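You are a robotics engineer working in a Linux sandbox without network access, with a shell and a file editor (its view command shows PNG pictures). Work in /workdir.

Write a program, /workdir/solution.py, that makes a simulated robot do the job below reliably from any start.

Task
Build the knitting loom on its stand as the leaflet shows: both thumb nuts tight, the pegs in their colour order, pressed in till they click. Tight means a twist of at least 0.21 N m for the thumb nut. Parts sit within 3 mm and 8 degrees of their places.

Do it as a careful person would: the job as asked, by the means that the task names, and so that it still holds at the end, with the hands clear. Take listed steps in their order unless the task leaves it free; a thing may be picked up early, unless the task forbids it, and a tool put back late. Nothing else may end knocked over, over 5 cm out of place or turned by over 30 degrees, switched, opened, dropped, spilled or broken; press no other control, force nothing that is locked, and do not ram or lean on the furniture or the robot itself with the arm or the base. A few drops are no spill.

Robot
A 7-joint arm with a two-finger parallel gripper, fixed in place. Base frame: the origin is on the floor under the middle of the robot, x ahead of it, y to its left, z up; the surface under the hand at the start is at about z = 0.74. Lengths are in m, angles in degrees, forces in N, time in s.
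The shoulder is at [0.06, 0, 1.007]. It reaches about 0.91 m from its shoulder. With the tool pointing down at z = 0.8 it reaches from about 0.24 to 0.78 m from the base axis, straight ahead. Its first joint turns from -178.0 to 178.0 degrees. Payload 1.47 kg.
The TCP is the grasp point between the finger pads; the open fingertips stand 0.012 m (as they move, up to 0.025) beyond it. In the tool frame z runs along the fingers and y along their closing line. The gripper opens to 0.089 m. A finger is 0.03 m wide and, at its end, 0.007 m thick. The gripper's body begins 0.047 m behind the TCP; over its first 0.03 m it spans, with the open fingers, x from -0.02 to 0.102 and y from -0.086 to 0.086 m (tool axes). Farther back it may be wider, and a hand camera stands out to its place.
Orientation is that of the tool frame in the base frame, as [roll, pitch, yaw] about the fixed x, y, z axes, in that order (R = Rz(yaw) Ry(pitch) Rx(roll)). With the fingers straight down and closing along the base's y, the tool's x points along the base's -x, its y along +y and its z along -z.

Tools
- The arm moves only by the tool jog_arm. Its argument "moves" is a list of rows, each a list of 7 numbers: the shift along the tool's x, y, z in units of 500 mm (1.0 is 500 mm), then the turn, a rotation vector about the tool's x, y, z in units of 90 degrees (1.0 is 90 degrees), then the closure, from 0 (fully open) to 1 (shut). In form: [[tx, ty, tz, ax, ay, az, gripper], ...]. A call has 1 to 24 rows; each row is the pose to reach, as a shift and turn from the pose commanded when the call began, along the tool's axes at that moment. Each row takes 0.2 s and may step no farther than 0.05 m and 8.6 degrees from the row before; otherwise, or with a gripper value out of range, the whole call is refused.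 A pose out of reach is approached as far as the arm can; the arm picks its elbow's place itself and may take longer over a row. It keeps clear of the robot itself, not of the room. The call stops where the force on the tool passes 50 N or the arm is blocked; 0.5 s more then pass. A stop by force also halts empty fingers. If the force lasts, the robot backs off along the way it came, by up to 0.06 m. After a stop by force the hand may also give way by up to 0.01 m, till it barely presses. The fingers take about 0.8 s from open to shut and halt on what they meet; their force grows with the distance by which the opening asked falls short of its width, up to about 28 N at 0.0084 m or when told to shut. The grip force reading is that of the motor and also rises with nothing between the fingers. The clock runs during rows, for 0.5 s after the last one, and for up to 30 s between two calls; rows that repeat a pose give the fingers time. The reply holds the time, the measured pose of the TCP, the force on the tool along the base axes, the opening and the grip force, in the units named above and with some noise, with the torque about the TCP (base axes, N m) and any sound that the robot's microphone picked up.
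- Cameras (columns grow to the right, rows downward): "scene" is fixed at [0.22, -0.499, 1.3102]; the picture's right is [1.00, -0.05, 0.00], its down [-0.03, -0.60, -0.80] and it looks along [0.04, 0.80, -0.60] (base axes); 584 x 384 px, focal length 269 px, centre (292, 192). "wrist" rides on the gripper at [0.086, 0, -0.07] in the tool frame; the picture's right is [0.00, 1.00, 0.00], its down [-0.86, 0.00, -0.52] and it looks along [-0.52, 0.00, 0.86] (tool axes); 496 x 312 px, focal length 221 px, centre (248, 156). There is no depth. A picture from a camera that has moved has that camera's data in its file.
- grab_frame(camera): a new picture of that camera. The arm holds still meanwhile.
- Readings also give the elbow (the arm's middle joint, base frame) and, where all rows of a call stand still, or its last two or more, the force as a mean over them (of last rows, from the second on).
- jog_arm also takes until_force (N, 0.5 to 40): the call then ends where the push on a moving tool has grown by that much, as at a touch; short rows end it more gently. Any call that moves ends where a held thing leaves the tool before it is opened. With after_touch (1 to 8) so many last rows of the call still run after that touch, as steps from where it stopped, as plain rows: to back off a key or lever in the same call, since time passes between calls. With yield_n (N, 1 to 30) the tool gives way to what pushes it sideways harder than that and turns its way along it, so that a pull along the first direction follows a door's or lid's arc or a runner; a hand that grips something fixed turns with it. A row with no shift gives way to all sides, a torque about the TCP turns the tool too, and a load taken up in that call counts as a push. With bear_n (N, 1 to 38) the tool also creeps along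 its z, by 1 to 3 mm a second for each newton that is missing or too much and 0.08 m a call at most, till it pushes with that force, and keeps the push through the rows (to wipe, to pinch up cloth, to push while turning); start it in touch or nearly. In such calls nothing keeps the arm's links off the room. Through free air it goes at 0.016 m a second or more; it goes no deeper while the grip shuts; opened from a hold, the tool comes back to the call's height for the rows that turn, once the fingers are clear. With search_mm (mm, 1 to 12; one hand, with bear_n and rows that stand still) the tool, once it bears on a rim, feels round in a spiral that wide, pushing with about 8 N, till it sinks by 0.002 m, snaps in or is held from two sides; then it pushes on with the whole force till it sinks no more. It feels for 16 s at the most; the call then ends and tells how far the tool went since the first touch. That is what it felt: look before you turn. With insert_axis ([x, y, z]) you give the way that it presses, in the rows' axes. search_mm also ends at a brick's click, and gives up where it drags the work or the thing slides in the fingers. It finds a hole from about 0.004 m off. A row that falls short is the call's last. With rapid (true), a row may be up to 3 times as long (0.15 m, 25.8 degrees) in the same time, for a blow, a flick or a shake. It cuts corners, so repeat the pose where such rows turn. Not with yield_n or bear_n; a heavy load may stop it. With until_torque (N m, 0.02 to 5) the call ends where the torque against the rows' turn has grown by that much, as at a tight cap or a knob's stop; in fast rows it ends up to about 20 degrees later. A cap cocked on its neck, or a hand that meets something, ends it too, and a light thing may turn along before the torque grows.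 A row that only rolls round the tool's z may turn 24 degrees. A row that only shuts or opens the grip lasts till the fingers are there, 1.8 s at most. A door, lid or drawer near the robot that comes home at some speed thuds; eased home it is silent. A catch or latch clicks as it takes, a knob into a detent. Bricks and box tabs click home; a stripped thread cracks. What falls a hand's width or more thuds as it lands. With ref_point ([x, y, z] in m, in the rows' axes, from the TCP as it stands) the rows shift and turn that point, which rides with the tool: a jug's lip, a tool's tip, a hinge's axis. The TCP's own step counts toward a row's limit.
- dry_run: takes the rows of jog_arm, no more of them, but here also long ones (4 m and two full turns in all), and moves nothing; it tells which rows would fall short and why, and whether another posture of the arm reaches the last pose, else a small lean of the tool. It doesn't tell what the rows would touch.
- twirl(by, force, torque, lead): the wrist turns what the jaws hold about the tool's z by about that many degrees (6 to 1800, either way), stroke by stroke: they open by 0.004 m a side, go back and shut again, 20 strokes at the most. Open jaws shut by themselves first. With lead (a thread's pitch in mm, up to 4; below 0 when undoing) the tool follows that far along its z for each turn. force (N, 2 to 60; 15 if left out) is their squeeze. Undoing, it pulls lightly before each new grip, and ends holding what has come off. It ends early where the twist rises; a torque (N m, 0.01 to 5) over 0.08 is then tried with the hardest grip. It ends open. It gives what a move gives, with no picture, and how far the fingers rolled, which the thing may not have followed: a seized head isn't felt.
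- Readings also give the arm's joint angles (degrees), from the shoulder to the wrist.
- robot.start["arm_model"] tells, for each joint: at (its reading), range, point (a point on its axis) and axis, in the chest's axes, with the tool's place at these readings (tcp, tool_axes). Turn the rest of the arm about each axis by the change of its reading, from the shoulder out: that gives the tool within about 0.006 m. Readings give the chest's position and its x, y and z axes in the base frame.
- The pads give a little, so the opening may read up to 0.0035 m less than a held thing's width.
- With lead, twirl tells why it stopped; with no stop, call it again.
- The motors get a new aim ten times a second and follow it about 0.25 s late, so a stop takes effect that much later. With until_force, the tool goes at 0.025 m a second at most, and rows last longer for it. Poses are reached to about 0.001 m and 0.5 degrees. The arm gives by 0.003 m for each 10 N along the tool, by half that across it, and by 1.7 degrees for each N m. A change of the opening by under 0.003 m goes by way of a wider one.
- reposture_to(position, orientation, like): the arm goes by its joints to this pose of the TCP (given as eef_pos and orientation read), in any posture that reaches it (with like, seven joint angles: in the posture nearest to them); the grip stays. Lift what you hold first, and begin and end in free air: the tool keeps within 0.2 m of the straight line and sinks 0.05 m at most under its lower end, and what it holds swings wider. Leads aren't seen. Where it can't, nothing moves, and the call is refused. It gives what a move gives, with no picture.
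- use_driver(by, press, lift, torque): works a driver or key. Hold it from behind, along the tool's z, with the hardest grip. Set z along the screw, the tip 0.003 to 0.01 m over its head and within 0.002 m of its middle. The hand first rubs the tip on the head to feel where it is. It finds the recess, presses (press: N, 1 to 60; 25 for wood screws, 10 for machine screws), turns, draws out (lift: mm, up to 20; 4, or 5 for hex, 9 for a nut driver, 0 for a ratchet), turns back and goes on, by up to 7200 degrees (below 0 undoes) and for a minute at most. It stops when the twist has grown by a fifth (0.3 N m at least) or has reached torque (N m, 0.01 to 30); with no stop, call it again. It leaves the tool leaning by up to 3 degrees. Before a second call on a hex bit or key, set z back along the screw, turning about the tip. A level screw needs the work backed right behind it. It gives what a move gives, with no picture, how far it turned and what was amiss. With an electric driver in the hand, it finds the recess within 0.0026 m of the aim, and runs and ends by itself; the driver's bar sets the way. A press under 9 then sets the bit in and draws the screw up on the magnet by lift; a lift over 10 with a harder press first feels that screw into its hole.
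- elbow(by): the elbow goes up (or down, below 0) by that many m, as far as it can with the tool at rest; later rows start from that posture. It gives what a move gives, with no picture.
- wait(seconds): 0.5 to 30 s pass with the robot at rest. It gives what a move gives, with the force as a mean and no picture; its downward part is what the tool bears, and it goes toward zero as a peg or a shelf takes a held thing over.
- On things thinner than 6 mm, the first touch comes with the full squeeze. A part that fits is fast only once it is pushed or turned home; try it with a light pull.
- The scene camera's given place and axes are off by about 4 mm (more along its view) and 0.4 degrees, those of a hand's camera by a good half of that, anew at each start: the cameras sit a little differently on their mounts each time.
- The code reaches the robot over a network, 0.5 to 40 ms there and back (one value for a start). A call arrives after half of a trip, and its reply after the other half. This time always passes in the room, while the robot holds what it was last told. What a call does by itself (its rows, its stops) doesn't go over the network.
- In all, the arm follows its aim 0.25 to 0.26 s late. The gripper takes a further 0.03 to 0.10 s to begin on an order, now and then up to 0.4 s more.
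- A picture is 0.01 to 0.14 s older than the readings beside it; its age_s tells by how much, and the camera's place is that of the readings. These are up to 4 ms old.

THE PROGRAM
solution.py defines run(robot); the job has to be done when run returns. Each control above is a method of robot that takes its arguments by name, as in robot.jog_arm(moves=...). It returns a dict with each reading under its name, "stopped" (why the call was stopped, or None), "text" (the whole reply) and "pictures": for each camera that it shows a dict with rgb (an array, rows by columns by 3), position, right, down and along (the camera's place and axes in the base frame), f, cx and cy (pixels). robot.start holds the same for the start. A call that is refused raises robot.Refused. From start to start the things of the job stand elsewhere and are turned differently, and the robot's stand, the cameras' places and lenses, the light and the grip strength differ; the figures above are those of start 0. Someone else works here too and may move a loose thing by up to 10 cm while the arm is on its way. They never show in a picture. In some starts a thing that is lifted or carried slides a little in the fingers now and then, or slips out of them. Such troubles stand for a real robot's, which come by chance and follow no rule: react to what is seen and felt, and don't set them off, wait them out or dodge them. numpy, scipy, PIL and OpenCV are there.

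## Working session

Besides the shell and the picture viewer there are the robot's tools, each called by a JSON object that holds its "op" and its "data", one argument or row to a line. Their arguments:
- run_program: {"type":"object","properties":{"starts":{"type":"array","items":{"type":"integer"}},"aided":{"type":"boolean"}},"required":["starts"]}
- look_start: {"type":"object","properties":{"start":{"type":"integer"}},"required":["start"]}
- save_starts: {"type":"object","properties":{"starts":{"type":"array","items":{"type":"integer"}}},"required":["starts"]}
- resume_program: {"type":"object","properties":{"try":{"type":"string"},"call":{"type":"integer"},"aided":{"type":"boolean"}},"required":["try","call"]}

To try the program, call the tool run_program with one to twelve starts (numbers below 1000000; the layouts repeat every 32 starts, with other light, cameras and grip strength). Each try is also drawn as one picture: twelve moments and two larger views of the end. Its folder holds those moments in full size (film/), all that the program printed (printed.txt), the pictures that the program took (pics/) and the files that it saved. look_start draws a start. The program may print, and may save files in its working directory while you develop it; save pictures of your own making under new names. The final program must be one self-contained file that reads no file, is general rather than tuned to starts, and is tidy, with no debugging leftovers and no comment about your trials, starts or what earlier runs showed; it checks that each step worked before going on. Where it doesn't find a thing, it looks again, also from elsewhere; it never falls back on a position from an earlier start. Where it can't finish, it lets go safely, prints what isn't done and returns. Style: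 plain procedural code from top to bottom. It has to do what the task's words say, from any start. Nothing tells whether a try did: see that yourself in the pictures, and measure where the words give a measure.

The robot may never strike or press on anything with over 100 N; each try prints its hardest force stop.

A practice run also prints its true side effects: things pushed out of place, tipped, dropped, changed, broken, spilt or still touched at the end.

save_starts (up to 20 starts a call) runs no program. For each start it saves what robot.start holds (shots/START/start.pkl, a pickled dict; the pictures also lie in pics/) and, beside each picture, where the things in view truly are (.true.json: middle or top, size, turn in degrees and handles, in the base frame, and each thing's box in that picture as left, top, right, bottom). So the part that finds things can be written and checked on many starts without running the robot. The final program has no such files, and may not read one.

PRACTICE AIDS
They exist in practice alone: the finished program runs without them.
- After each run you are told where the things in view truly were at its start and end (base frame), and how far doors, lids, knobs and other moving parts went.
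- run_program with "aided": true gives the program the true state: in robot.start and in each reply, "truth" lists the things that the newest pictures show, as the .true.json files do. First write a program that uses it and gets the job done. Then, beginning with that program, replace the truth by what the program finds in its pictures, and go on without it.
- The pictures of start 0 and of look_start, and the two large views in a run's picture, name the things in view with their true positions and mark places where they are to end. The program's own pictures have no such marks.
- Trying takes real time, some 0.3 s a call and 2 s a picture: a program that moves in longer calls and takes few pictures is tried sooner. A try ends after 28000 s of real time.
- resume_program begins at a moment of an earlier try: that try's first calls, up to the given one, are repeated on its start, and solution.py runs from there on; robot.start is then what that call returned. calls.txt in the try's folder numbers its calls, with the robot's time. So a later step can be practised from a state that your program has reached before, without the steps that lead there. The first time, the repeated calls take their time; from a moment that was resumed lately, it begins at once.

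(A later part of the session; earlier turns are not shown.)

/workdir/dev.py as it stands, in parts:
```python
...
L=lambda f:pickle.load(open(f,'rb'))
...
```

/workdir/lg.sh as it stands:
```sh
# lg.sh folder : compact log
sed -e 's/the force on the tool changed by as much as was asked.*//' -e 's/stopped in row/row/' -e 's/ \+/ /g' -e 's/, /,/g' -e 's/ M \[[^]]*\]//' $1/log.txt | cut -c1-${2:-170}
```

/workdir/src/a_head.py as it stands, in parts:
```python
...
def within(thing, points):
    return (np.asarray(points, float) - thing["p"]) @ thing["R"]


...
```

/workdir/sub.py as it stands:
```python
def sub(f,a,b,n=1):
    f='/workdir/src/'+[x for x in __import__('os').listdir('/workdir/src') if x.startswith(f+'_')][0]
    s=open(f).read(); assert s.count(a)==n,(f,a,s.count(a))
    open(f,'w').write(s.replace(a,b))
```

```bash
cd /workdir && sh lg.sh runs/039_start339 190 | grep -E "MOVE|PUSH|TROUBLE|INJECT|NOWAY|gone|search" | head -24; cat > t51.py <<'E'
exec(open('dev.py').read())
import re
f=sys.argv[1]; name=sys.argv[2]; uv=np.array(list(map(float,sys.argv[3:5])))
fs=sorted(glob.glob(f+'/a*.pkl'),key=lambda s:int(re.findall(r'a(\d+)\.pkl',s)[0]))
last=None
for g in fs[:int(sys.argv[5])]:
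    d=L(g); b=d['room']['board']
    c=[within(b,t['centre']).round(3) for t in d['truth'] or [] if name in t['name'] and np.linalg.norm(within(b,t['centre'])[:2]-uv)<0.15]
    s=str([tuple(map(float,x)) for x in c])
    if s!=last and c: print(g[-8:],s); last=s
E
python3 t51.py runs/039_start339 "teal peg" -0.023 -0.086 110; echo;  python3 t51.py runs/039_start340 "pink peg" 0.012 -0.101 85
```

```text
118s c69 a21 MOVE wsleeve(-0.135,-0.053,0.037 t0 az102) lean 0 w 20 open 30 -> wsleeve(0.107,0.050,0.054 t0 az-56) built 71 real 322
155s c95 a25 MOVE wsleeve(0.110,-0.071,0.037 t0 az-20) lean 0 w 20 open 30 -> wsleeve(-0.103,0.050,0.054 t0 az-54) built 71 real 370
192s c124 a29 MOVE wring(-0.330,-0.016,0.014 t4 az-178) lean 0 w 31 open 46 -> wring(0.002,0.051,0.089 t0 az-54) built 69 real 419
207s c134 a30 INJECT wring(-0.167,0.048,0.177 t2 az163)
213s c140 a31 TROUBLE the ring isn't in the grip
228s c155 a35 search 0 4 16
243s c173 a41 search 1 10 16
303s c228 a59 search 2 18 17
311s c234 a61 MOVE wring(-0.177,0.026,0.029 t6 az179) lean 0 w 31 open 46 -> wring(0.002,0.050,0.089 t0 az-54) built 72 real 593
345s c260 a65 MOVE ynut(0.252,-0.113,0.016 t0 az108) lean 0 w 28 open 38 -> ynut(0.107,0.051,0.103 t0 az-51) built 73 real 632
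350s c264 a66 gone ynut(0.252,-0.113,0.016 t0 az108) 0.00 1.03
350s c264 a66 TROUBLE a part is no longer where it was
358s c271 a68 search 0 3 17
367s c277 a70 MOVE ynut(-0.119,-0.160,0.007 t0 az55) lean 0 w 28 open 38 -> ynut(0.107,0.050,0.103 t0 az-49) built 84 real 663
381s c286 a71 INJECT ynut(-0.010,-0.011,0.172 t0 az36)
387s c292 a72 TROUBLE the nut isn't in the grip
437s c327 a80 search 0 8 17
444s c333 a82 MOVE ynut(0.219,-0.100,0.028 t132 az-131) lean 120 w 28 open 38 -> ynut(-0.200,-0.070,0.023 t90 az-69) rest 365 real 770
459s c341 a83 TROUBLE the nut isn't in the grip
478s c356 a87 search 0 4 17
485s c362 a89 MOVE ynut(0.208,-0.098,0.021 t46 az-67) lean 45 w 28 open 38 -> ynut(-0.200,-0.070,0.016 t0 az0) rest 218 real 818
494s c366 a90 TROUBLE a part is no longer where it was
503s c373 a92 search 0 3 17
508s c379 a94 MOVE ynut(0.207,-0.100,0.016 t0 az56) lean 30 w 28 open 33 -> ynut(-0.103,0.050,0.103 t0 az-45) built 233 real 845
```

```bash
cd /workdir && python3 - <<'E'
exec(open('dev.py').read())
d=L('runs/039_start339/a05.pkl'); print([t['name'] for t in d['truth'] or []])
print(len(glob.glob('runs/039_start339/a*.pkl')))
E
cat runs/039_start339/printed.txt | head -30; ls runs/039_start339 | grep -v pkl
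```

```text
['loom ring', 'wooden sleeve', 'wooden sleeve', 'thumb nut', 'thumb nut', 'pink loom peg', 'teal loom peg', 'yellow loom peg', 'pink loom peg', 'teal loom peg', 'yellow loom peg', 'pink loom peg', 'teal loom peg', 'yellow loom peg', 'pink loom peg', 'teal loom peg']
233
Mishap: the ring isn't in the grip
Mishap: a part is no longer where it was
Mishap: the nut isn't in the grip
Mishap: the nut isn't in the grip
Mishap: a part is no longer where it was
Mishap: a part is no longer where it was
Stopped: a teal peg is nowhere to be found
Not done: 1 x teal peg.
Not done: 4 x yellow peg.
calls.txt
film.png
log.txt
printed.txt
solution.py
```

```bash
cd /workdir && python3 t51.py runs/039_start339 "teal loom" -0.023 -0.086 110 | cut -c1-160 | tail -22; echo;  python3 t51.py runs/039_start340 "pink loom" 0.012 -0.101 85 | cut -c1-160 | tail -16
```

```text
/a00.pkl [(-0.025, -0.093, 0.015), (0.077, -0.194, 0.023)]
/a18.pkl [(-0.023, -0.086, 0.015), (0.079, -0.187, 0.023)]
/a72.pkl [(0.079, -0.187, 0.023)]

/a00.pkl [(0.004, -0.094, 0.015)]
/a18.pkl [(0.012, -0.101, 0.015)]
/a72.pkl [(-0.042, -0.221, -0.734)]
```

```bash
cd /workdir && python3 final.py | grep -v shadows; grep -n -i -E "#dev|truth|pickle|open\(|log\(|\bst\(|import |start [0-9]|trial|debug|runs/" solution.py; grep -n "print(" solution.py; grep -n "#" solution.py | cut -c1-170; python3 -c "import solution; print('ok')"
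```

```text
2177 lines
7:import functools
8:import itertools
9:import re
11:import cv2
12:import numpy as np
13:from scipy import ndimage
14:from scipy.optimize import least_squares
15:from scipy.spatial.transform import Rotation
528:    tints, usual = -np.diff(np.log(seen + 4)), np.median(-np.diff(np.log(view["rgb"] + 4)), (0, 1))
722:    return -np.diff(np.log(rgb + 6))
897:    """The pose near a point that best covers the colour's masks, by trial."""
2139:            print("Mishap:", trouble)
2155:        print("Not done: the loom, as a whole.")
2161:            print(f"Not done: {left} x {colour} {kind}.")
2172:        print("The loom is built.")
2174:        print("Stopped:", trouble)
24:# The kit. Heights on the board count from the table, those of the loom from the stand's top.
37:PEG_HEAD = 0.041  # the height of a peg's widest part
39:THREAD_PITCH = 1.25  # mm
40:NUT_TORQUE = 0.3  # N m
43:PANEL_AT = np.array([0.134, 0.049, 0.0])  # the leaflet's view from above, on its page
46:# Round parts as convex pieces, each a list of (height, radius).
57:LEAST_MATCH = {"sleeve": 0.55, "ring": 0.68, "nut": 0.3, "peg": 0.3}  # of a built-in part with its picture
59:# Holds: how high the fingertips stand on a part gripped from above; heights and leans for other grips.
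64:WIDE_GAP, NARROW_GAP, LEAVE_GAP = 0.010, 0.005, 0.008  # how much wider than a part the fingers open
69:# The first pictures: the board's (u, v) that each aims at, the camera's place from there, and the way of its top.
77:ARM = {}     # the arm's model
78:NOW = {}     # the latest readings, the commanded pose and what is held
79:ROOM = {}    # where the board, the stand and the leaflet are, and the hand camera's mounting error
80:PARTS = []   # the loose and the built-in parts
91:# ---------------------------------------------------------------- geometry
138:# ---------------------------------------------------------------- what the arm may run into
273:# ---------------------------------------------------------------- the arm
493:# ---------------------------------------------------------------- pictures
718:# ---------------------------------------------------------------- finding the parts
760:        # An edge lies where the colour has half its strength, whatever the brightness behind it.
822:    if colour == "yellow":  # In the shade, yellow takes on the colour of wood.
1138:# ---------------------------------------------------------------- looking around
1214:    for place, part in itertools.product(vacant(*step), loose(*step)):  # It may have slid into its place by itself.
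1327:# ---------------------------------------------------------------- planning
1366:    for lean, side in itertools.product((45, 60, 90, 120, 135), (-1, 1)):  # by both ends, as the part lies
1713:# ---------------------------------------------------------------- handling
1985:        peg["fast"] = NOW["clicked"] or (not free and abs(left + 0.001) < 0.0013)  # It may have clicked before.
2042:# ---------------------------------------------------------------- the job
ok
```

```bash
cd /workdir && cat src/c_arm.py src/g_look.py
```

```text
# ---------------------------------------------------------------- the arm

def learn_arm(start):
    model, chest = start["arm_model"], np.array(start["chest position"])
    limits = np.array(model["range"]) + [6, -6]
    limits[3, 0], limits[5] = 22, [-70, 145]
    ARM.update(at=np.array(model["at"]), limits=limits, points=model["point"] + chest, axes=unit(model["axis"]),
               tcp=model["tcp"] + chest, frame=np.array(model["tool_axes"]).T)


def forward(q):
    """The tool's places and axes, and the joints' points and axes, for rows of joint angles."""
    R, shift = np.tile(np.eye(3), (len(q), 1, 1)), np.zeros((len(q), 3))
    points, axes = [], []
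    for j, (axis, point) in enumerate(zip(ARM["axes"], ARM["points"])):
        points.append(R @ point + shift)
        axes.append(R @ axis)
        R = R @ turn(axis, q[:, j] - ARM["at"][j])
        shift = points[-1] - R @ point
    return R @ ARM["tcp"] + shift, R @ ARM["frame"], np.stack(points, 1), np.stack(axes, 1)


def solve(p, R, q, steps=20):
    """Joint angles near q for rows of tool poses, the upper arm little twisted, and whether they get there."""
    low, high = ARM["limits"].T
    for step in range(steps + 1):
        at, axes_at, points, axes = forward(q)
        left = R @ axes_at.transpose(0, 2, 1)
        spin = (left - left.transpose(0, 2, 1))[:, [2, 0, 1], [1, 2, 0]]
        spin = unit(spin) * np.arctan2(np.linalg.norm(spin, axis=1), np.trace(left, 0, 1, 2) - 1)[:, None]
        error = np.hstack([p - at, 0.3 * spin])
        if step == steps:
            return q, (np.linalg.norm(error, axis=1) < 0.001) & (np.abs(q[:, 6]) < high[6])
        jacobian = np.concatenate([np.cross(axes, at[:, None] - points), 0.3 * axes], 2)
        pull = np.radians(q) * [0, 0, -0.12, 0, 0, 0, 0] * (step < steps - 6)
        rest = error - np.einsum("nji,nj->ni", jacobian, pull)
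        damped = jacobian.transpose(0, 2, 1) @ jacobian + 4e-4 * np.eye(6)
        change = pull + (jacobian @ np.linalg.solve(damped, rest[..., None]))[..., 0]
        q = q + np.degrees(change * np.minimum(1, 0.4 / (np.abs(change).max(1, keepdims=True) + 1e-9)))
        q = np.hstack([np.clip(q[:, :6], low[:6], high[:6]), (q[:, 6:] + 180) % 360 - 180])


def posture(p, R):
    q = np.tile([0.0, 20, 0, 90, 0, 70, 0], (len(p), 1))
    q[:, 0] = bearing(p - 0.25 * R[:, :, 2] - ARM["points"][0])
    between = forward(q)[1].transpose(0, 2, 1) @ R
    q[:, 6] = np.degrees(np.arctan2(between[:, 1, 0] - between[:, 0, 1], between[:, 0, 0] + between[:, 1, 1]))
    return solve(p, R, q)


def awkwardness(q):
    """Grows for a twisted wrist and for a folded or stretched elbow."""
    return (0.5 * np.abs(q[:, 4]) + 0.3 * np.abs(q[:, 6])
            + 3 * np.maximum(q[:, 3] - 145, 0) + 3 * np.maximum(45 - q[:, 3], 0))


def arm_clearance(q, shape, bodies):
    """The least gap of the hand's shape and of the forearm, to the bodies and to the robot's own trunk."""
    p, R, points, _ = forward(q)
    share = np.linspace(0, 1, 5)[:, None]
    links = np.concatenate([points[:, 3, None] * share + points[:, 4, None] * (1 - share),
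                            (points[:, 4] + p - 0.247 * R[:, :, 2])[:, None] / 2], 1)
    links = np.concatenate([links, np.full((*links.shape[:2], 1), 0.07)], 2)
    shapes = np.concatenate([spread(shape, p, R), links], 1)
    shoulder = {"p": ARM["points"][0], "R": np.eye(3)}
    trunk = [column(shoulder, 0, 0, -1.0, -0.25, 0.22), column(shoulder, 0, 0, -0.3, 0.06, 0.12)]
    return np.minimum(clearance(shapes, bodies), clearance(shapes[:, :-5], trunk))


def carried():
    """The hand as it is now, with what it holds."""
    shape, held = hand(round(NOW["opening"], 3)), NOW["held"]
    if held is None:
        return shape
    return np.vstack([shape, spread(part_balls(held["part"]), held["p"][None], held["R"][None])[0]])


def postures_along(stops):
    return np.vstack([np.linspace(a, b, 3 + int(np.abs((b - a) * [2, 2, 2, 2, 1, 1, 0.5]).max() / 3))
                      for a, b in zip(stops, stops[1:])])


def near_edge(points):
    """How far points lie out toward the table's edges, from where a falling part is safe."""
    u, v, _ = within(ROOM["board"], points).T
    return np.maximum(np.abs(u) - 0.27, 0) + np.maximum(-0.06 - v, 0)


def effort(stops):
    """How far the joints turn along a row of postures, and more for each stop, most of all for a folded elbow.

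    A part is best carried low and well inside the table's edges."""
    cost = np.linalg.norm(np.diff(stops, axis=0), axis=1).sum() + np.sum(20 + 8 * np.maximum(stops[:, 3] - 145, 0))
    if NOW["held"] is None:
        return cost
    path = forward(np.linspace(stops[:-1], stops[1:], 5).reshape(-1, 7))[0]
    return cost + 2000 * (path[:, 2] + 1.5 * near_edge(path)).max()


def route(goal):
    """Postures between here and the goal such that straight joint moves through them touch nothing."""
    shape, bodies = carried(), obstacles(NOW["held"] and NOW["held"]["part"])
    ends = np.array([NOW["q"], goal])
    needed = min(0.016, arm_clearance(ends, shape, bodies).min() - 0.002)
    anchors = np.vstack([ends, ends.mean(0)])
    p, R = forward(anchors)[:2]
    ways = [[]]
    for rise, back in ((0.04, 0), (0.08, 0.02), (0.13, 0.06), (0.05, 0.12), (0.2, 0.15), (0.1, 0.2), (0.28, 0.25)):
        aims = p + rise * UP - back * outward(p)
        aims[2, 2] = max(aims[2, 2], aims[:2, 2].max())
        lifted = solve(aims, R, anchors, 12)[0]
        lifted[:, 3], lifted[:, 6] = np.minimum(lifted[:, 3], 155), anchors[:, 6]
        first, last, between = lifted
        ways += [[between], [first], [last], [first, last], [first, between, last]]
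    first, last = (np.array([q[0] + q[2], -5, 0, 105, 0, 65, q[6]]) for q in ends)
    ways += [[(first + last) / 2], [first, last], [lifted[0], first, last, lifted[1]]]
    for stops in sorted((np.array([ends[0], *way, goal]) for way in ways), key=effort):
        path = postures_along(stops)
        under_way = np.linalg.norm(forward(path)[0] - NOW["p"], axis=1) > 0.05
        if (arm_clearance(path, shape, bodies) >= np.where(under_way, max(needed, 0.002), needed)).all():
            return [stop for a, b in zip(stops, stops[1:]) for stop in legs(a, b)]
    raise Trouble("there is no free way for the arm")


def legs(a, b):
    """Halves a joint move until the tool keeps near a straight line."""
    path = forward(np.linspace(a, b, 9))[0]
    astray = np.linalg.norm(path - np.linspace(path[0], path[-1], 9), axis=1).max()
    if astray < 0.13 and path[:, 2].min() > path[[0, -1], 2].min() - 0.03:
        return [b]
    return legs(a, (a + b) / 2) + legs((a + b) / 2, b)


def note(reply, aim=None):
    """Keeps a reply's readings. Without an aim, the arm is commanded to where it is."""
    NOW.update(reply=reply, p=np.array(reply["eef_pos"]), q=np.array(reply["joint angles"]),
               R=Rotation.from_euler("xyz", reply["orientation"], degrees=True).as_matrix(),
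               opening=reply["gripper_width"])
    NOW["aim"], NOW["aim axes"] = aim or (NOW["p"], NOW["R"])
    NOW["clicked"] = NOW.get("clicked") or bool(re.search("heard.*(snap|click)", reply["text"]))
    return reply


def travel(robot, q, p, R):
    """Goes by the joints to a posture with that tool pose. A leg that the arm refuses is jogged slowly."""
    stops = route(q)
    poses = list(zip(*forward(np.array(stops))[:2]))[:-1] + [(p, R)]
    for stop, (place, axes) in zip(stops, poses):
        angles = Rotation.from_matrix(axes).as_euler("xyz", degrees=True)
        try:
            reply = robot.reposture_to(position=place.tolist(), orientation=angles.tolist(), like=stop.tolist())
            note(reply, None if reply["stopped"] else (place, axes))
        except robot.Refused:
            log("refused", NOW["q"].round(), stop.round()) #dev
            for pose in [*zip(*forward(np.linspace(NOW["q"], stop, 5)[1:-1])[:2]), (place, axes)]:
                if not move(robot, *pose, until_force=10):
                    break
            st("jogged", place); log(NOW["q"].round()) #dev
        if np.linalg.norm(NOW["p"] - place) > (0.01 if place is p else 0.04):
            raise Trouble("the arm was stopped on its way")


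def approach(robot, stance):
    """Travels to the start of a stance's way in. A stance that can't be got to is noted as failed."""
    try:
        travel(robot, stance["q"], stance["p"] + stance["way"], stance["R"])
    except Trouble:
        if NOW["held"]:
            check_grip()
        ROOM["failed"].append((stance["p"], stance["R"]))
        raise


def move(robot, p, R=None, opening=None, step=0.04, rest=0, **options):
    """Moves the tool on a straight line, and tells whether it got there unhindered."""
    if opening is not None:
        NOW["grip"] = float(np.clip(1 - opening / FULL_OPENING, 0, 1))
    start, axes = NOW["aim"], NOW["aim axes"]
    R = axes if R is None else R
    shift, spin = (p - start) @ axes, Rotation.from_matrix(axes.T @ R).as_rotvec(degrees=True)
    count = int(max(1, np.ceil(np.linalg.norm(shift) / step), np.ceil(np.linalg.norm(spin) / 8)))
    if count + rest > 24:
        halfway = axes @ Rotation.from_rotvec(spin / 2, degrees=True).as_matrix()
        return (move(robot, (start + p) / 2, halfway, None, step, 0, **options)
                and move(robot, p, R, None, step, rest, **options))
    shares = np.minimum(np.arange(1, count + rest + 1) / count, 1)
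    rows = [[*(share * shift / 0.5).tolist(), *(share * spin / 90).tolist(), NOW["grip"]] for share in shares]
    reply = robot.jog_arm(moves=rows, **options)
    free = not reply["stopped"] and "out of reach" not in reply["text"]
    note(reply, (np.array(p, float), R) if free else None)
    return free


def feel_down(robot):
    """Presses lightly straight down, and feels round in a spiral if the held part stands on an edge."""
    height = NOW["p"][2]
    move(robot, NOW["aim"] - 0.006 * UP, step=0.001, until_force=4)
    st("again", None, height - NOW["p"][2]) #dev
    if NOW["p"][2] > height - 0.002:
        note(robot.jog_arm(moves=[[0] * 6 + [NOW["grip"]]] * 3, bear_n=6, search_mm=3,
                           insert_axis=(-UP @ NOW["aim axes"]).tolist()))


def set_opening(robot, opening):
    move(robot, NOW["aim"], opening=opening, rest=1)


def shut_if_free(robot):
    """Shuts the empty fingers, so that they hide less from the camera, unless they might meet something."""
    gaps = [arm_clearance(NOW["q"][None], hand(round(share * NOW["opening"], 3)), obstacles()) for share in (0, 0.5)]
    if NOW["opening"] > 0.005 and np.min(gaps) > 0.008:
        set_opening(robot, 0.0)


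def servo(robot, p):
    """Makes up for what the arm falls short of a near point by."""
    for _ in range(4):
        error = p - NOW["p"]
        if np.linalg.norm(error * [1, 1, 0.7]) < 0.0006 or np.linalg.norm(NOW["reply"]["ft_force"]) > 4:
            return
        move(robot, NOW["aim"] + 0.7 * error)


# ---------------------------------------------------------------- looking around

def find_board(robot):
    """Guesses the board's pose from the stand. If no camera shows it, the hand draws back and turns aside."""
    pictures, facing, axes = robot.start["pictures"], outward(NOW["p"]), NOW["R"]
    ROOM["scene camera"] = np.array(pictures["scene"]["position"])
    for aside in (None, 0, -35, 35):
        if aside is not None:
            p = ARM["points"][0] + turn(UP, aside) @ (0.33 * facing + 0.12 * UP)
            move(robot, p, turn(UP, aside) @ axes, rest=2)
            pictures = {camera: robot.grab_frame(camera=camera)["pictures"][camera] for camera in pictures}
        for camera in ("scene", "wrist"):
            stand = find_stand_roughly(as_view(pictures[camera]))
            if stand is not None:
                ROOM.update(stand=stand, board={"p": placed(stand, [0, -0.05, -STAND_TOP]), "R": stand["R"]})
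                ROOM["page"] = page_at(0.03, 0.183, 0, 0.02)
                return
    raise Trouble("the stand is nowhere to be seen")


def work_area(margin=0.0):
    """Points just over the table where parts may lie."""
    points = grid(np.arange(-0.34 - margin, 0.41 + margin, 0.02), np.arange(-0.17, 0.2 + margin, 0.02), [0.025])
    return placed(ROOM["board"], points[(points[:, 1] < 0.16) | (np.abs(points[:, 0] - 0.03) > 0.23)])


def sweep(robot, shift):
    """Pictures of the whole work area."""
    board, views = ROOM["board"], []
    for target, offset, side in SURVEY:
        try:
            aim_camera(robot, placed(board, [*target, 0.015]), board["R"] @ offset + shift,
                       None if side is None else board["R"] @ turn(UP, side)[:, 0])
        except Trouble:
            continue
        views.append(take_picture(robot))
    cover(robot, views, work_area(), 7)
    return views


def close_look(robot, point):
    """Two near pictures of a point: from its left and its right, or from where the loom doesn't hide it."""
    around = turn(UP, np.arange(0, 360, 22.5)) @ -outward(point)
    offsets = np.vstack([out * around + up * UP for out, up in ((0.076, 0.16), (0.13, 0.13), (0.16, 0.10))])
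    lines = balls((point + offsets[:, None] * np.linspace(0.12, 1, 30)[:, None]).reshape(-1, 3), 0)
    loom = [body for part in PARTS if part["built"] for body in part_solids(part)]
    hidden, views = 20 * (0.012 - clearance(lines.reshape(len(offsets), -1, 4), loom, 0.012)), []
    for usual in (offsets[3], offsets[13]):
        offset = offsets[(hidden + np.linalg.norm(offsets - usual, axis=1)).argmin()]
        hidden[angle(offsets, offset) < 33] += 0.3
        try:
            aim_camera(robot, point, offset)
        except Trouble:
            continue
        views.append(take_picture(robot))
    return views


def all_known():
    return len(PARTS) == 17


def identify(robot, views):
    """Finds the missing parts in the views, with a closer look at what is doubtful."""
    for height in (0.021, 0.045, 0.07, 0.095):
        if not any(part["kind"] == "ring" for part in PARTS):
            find_ring(views, height)
    visited = []
    doubtful = find_parts(views, visited)
    for _ in range(9):
        if all_known() or not doubtful:
            break
        visited.append(doubtful[0])
        views += close_look(robot, doubtful[0])
        doubtful = find_parts(views, visited)
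    step = next((step for step in STEPS if vacant(*step)), STEPS[0])
    for place, part in itertools.product(vacant(*step), loose(*step)):  # It may have slid into its place by itself.
        x, y, z = middle(part) - middle(place)
        if np.hypot(x, y) < 0.004 and abs(z) < 0.009:
            part.update(place, fast=False, turned=360000 * max(THREAD_LENGTH - z, 0) / THREAD_PITCH)


def survey(robot):
    """Calibrates the hand camera, and finds the board, the parts, the stand and the leaflet's colour order."""
    find_board(robot)
    set_opening(robot, 0.0)
    views = sweep(robot, np.zeros(3))
    if not calibrate(views):
        views += sweep(robot, -0.03 * outward(ROOM["board"]["p"]))
        if not calibrate(views):
            raise Trouble("the camera can't be calibrated on the peg racks")
    balance_white(views)
    views = [prepared(view) for view in views]
    for u in (0.14, 0.08, 0.20, None):
        if read_leaflet(views):
            break
        if u is None:
            raise Trouble("the leaflet can't be read")
        aim_camera(robot, placed(ROOM["board"], [u, 0.2, 0.045]), ROOM["board"]["R"] @ [0, -0.14, 0.17])
        views.append(take_picture(robot))
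    for _ in range(2):
        stand, match, _ = fit_stand(views)
        if match > 0.8:
            ROOM["stand"] = stand
    identify(robot, views)
    search(robot, None)


def forget(part):
    PARTS[:] = [other for other in PARTS if other is not part]


def lose(part, reason):
    """Forgets a part, which is then looked for where it should have been."""
    NOW.update(known=len(PARTS), target=middle(part))
    forget(part)
    raise Trouble(reason)


def review(views):
    """Forgets the loose parts that the views should show but don't."""
    for part in loose():
        telling = [view for view in views if shows(view, middle(part)[None])[0]]
        match, shown = agreement(part, windows(part, telling, others_than(part)))
        if shown > 0.7 and match < (0.5 if part["kind"] == "ring" else 0.25):
            log("gone", desc(part), match, shown) #dev
            forget(part)


def search(robot, near):
    """Looks for what is missing: at a point, around it, and then all over the table."""
    views, area = NOW.pop("doubting", []), work_area(0.1)
    for stage in range(0 if near is not None else 2, 4):
        if all_known():
            return
        shut_if_free(robot)
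        if stage == 0:
            if any(part["built"] for part in PARTS) and np.linalg.norm(near - ROOM["stand"]["p"]) < 0.2:
                views += locate_loom(robot)
                shut_if_free(robot)
            views += close_look(robot, near)
        elif stage == 1:
            cover(robot, views, area[np.linalg.norm((area - near)[:, :2], axis=1) < 0.13], 6)
        elif stage == 2:
            views = sweep(robot, 0.02 * UP - 0.02 * outward(ROOM["board"]["p"]))
        else:
            cover(robot, views, area, 10)
        review(views)
        identify(robot, views)
        log("search", stage, len(views), len(PARTS)) #dev


def move_loom(stand):
    """Takes the stand to be at a new pose, with all that is built on it."""
    old = ROOM["stand"]
    for part in PARTS:
        if part["built"]:
            part.update(p=placed(stand, within(old, part["p"])), R=stand["R"] @ old["R"].T @ part["R"])
    ROOM["stand"] = stand


def track_ring(views, freedom):
    """Corrects the built-in ring's pose, and its pegs', from the empty holes. Tells how many were seen."""
    ring = next(part for part in PARTS if part["kind"] == "ring")
    seen, count = fit_holes(ring, views, np.array([freedom, freedom, 0.0002, 0.001, 0.001, 5 * freedom]))
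    log("ring", count, (seen["p"] - ring["p"]) * 1000, bearing(seen["R"][:, 0]) - bearing(ring["R"][:, 0])) #dev
    for part in PARTS:
        if part["built"] and part["kind"] == "peg":
            part["p"] = placed(seen, within(ring, part["p"]))
    ring.update(p=seen["p"], R=seen["R"])
    return count


def locate_loom(robot):
    """Measures where the stand is now, and the ring on it. Gives the pictures."""
    for attempt in range(3):
        stand, views = ROOM["stand"], []
        for side in (-1, 1):
            aim_camera(robot, placed(stand, [0, 0, 0.02]), stand["R"] @ [0.035 * side, -0.04, 0.24 + 0.03 * attempt],
                       stand["R"][:, 1])
            views.append(take_picture(robot))
        seen, match, shown = fit_stand(views)
        log("stand", (seen["p"] - stand["p"]) * 1000, bearing(seen["R"][:, 0]) - bearing(stand["R"][:, 0]), match, shown) #dev
        if match > 0.88 and shown > 0.4:
            move_loom(seen)
            if not vacant("ring", "wood"):
                track_ring(views, 0.002)
            return views
        scene = as_view(robot.grab_frame(camera="scene")["pictures"]["scene"])
        move_loom(next(filter(None, map(find_stand_roughly, [scene, *views])), seen))
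    raise Trouble("the stand can't be made out")
```

```bash
cd /workdir && python3 - <<'E'
from sub import sub
sub('f',"The pose near a point that best covers the colour's masks, by trial.","Of many poses near a point, the one that best covers the colour's masks.")
E
python3 final.py | grep -v shadows; md5sum solution.py; cp solution.py old/solution_final_a.py
```

```text
2177 lines
1bbea5876d6dca074c130ae72b2223ed  solution.py
```

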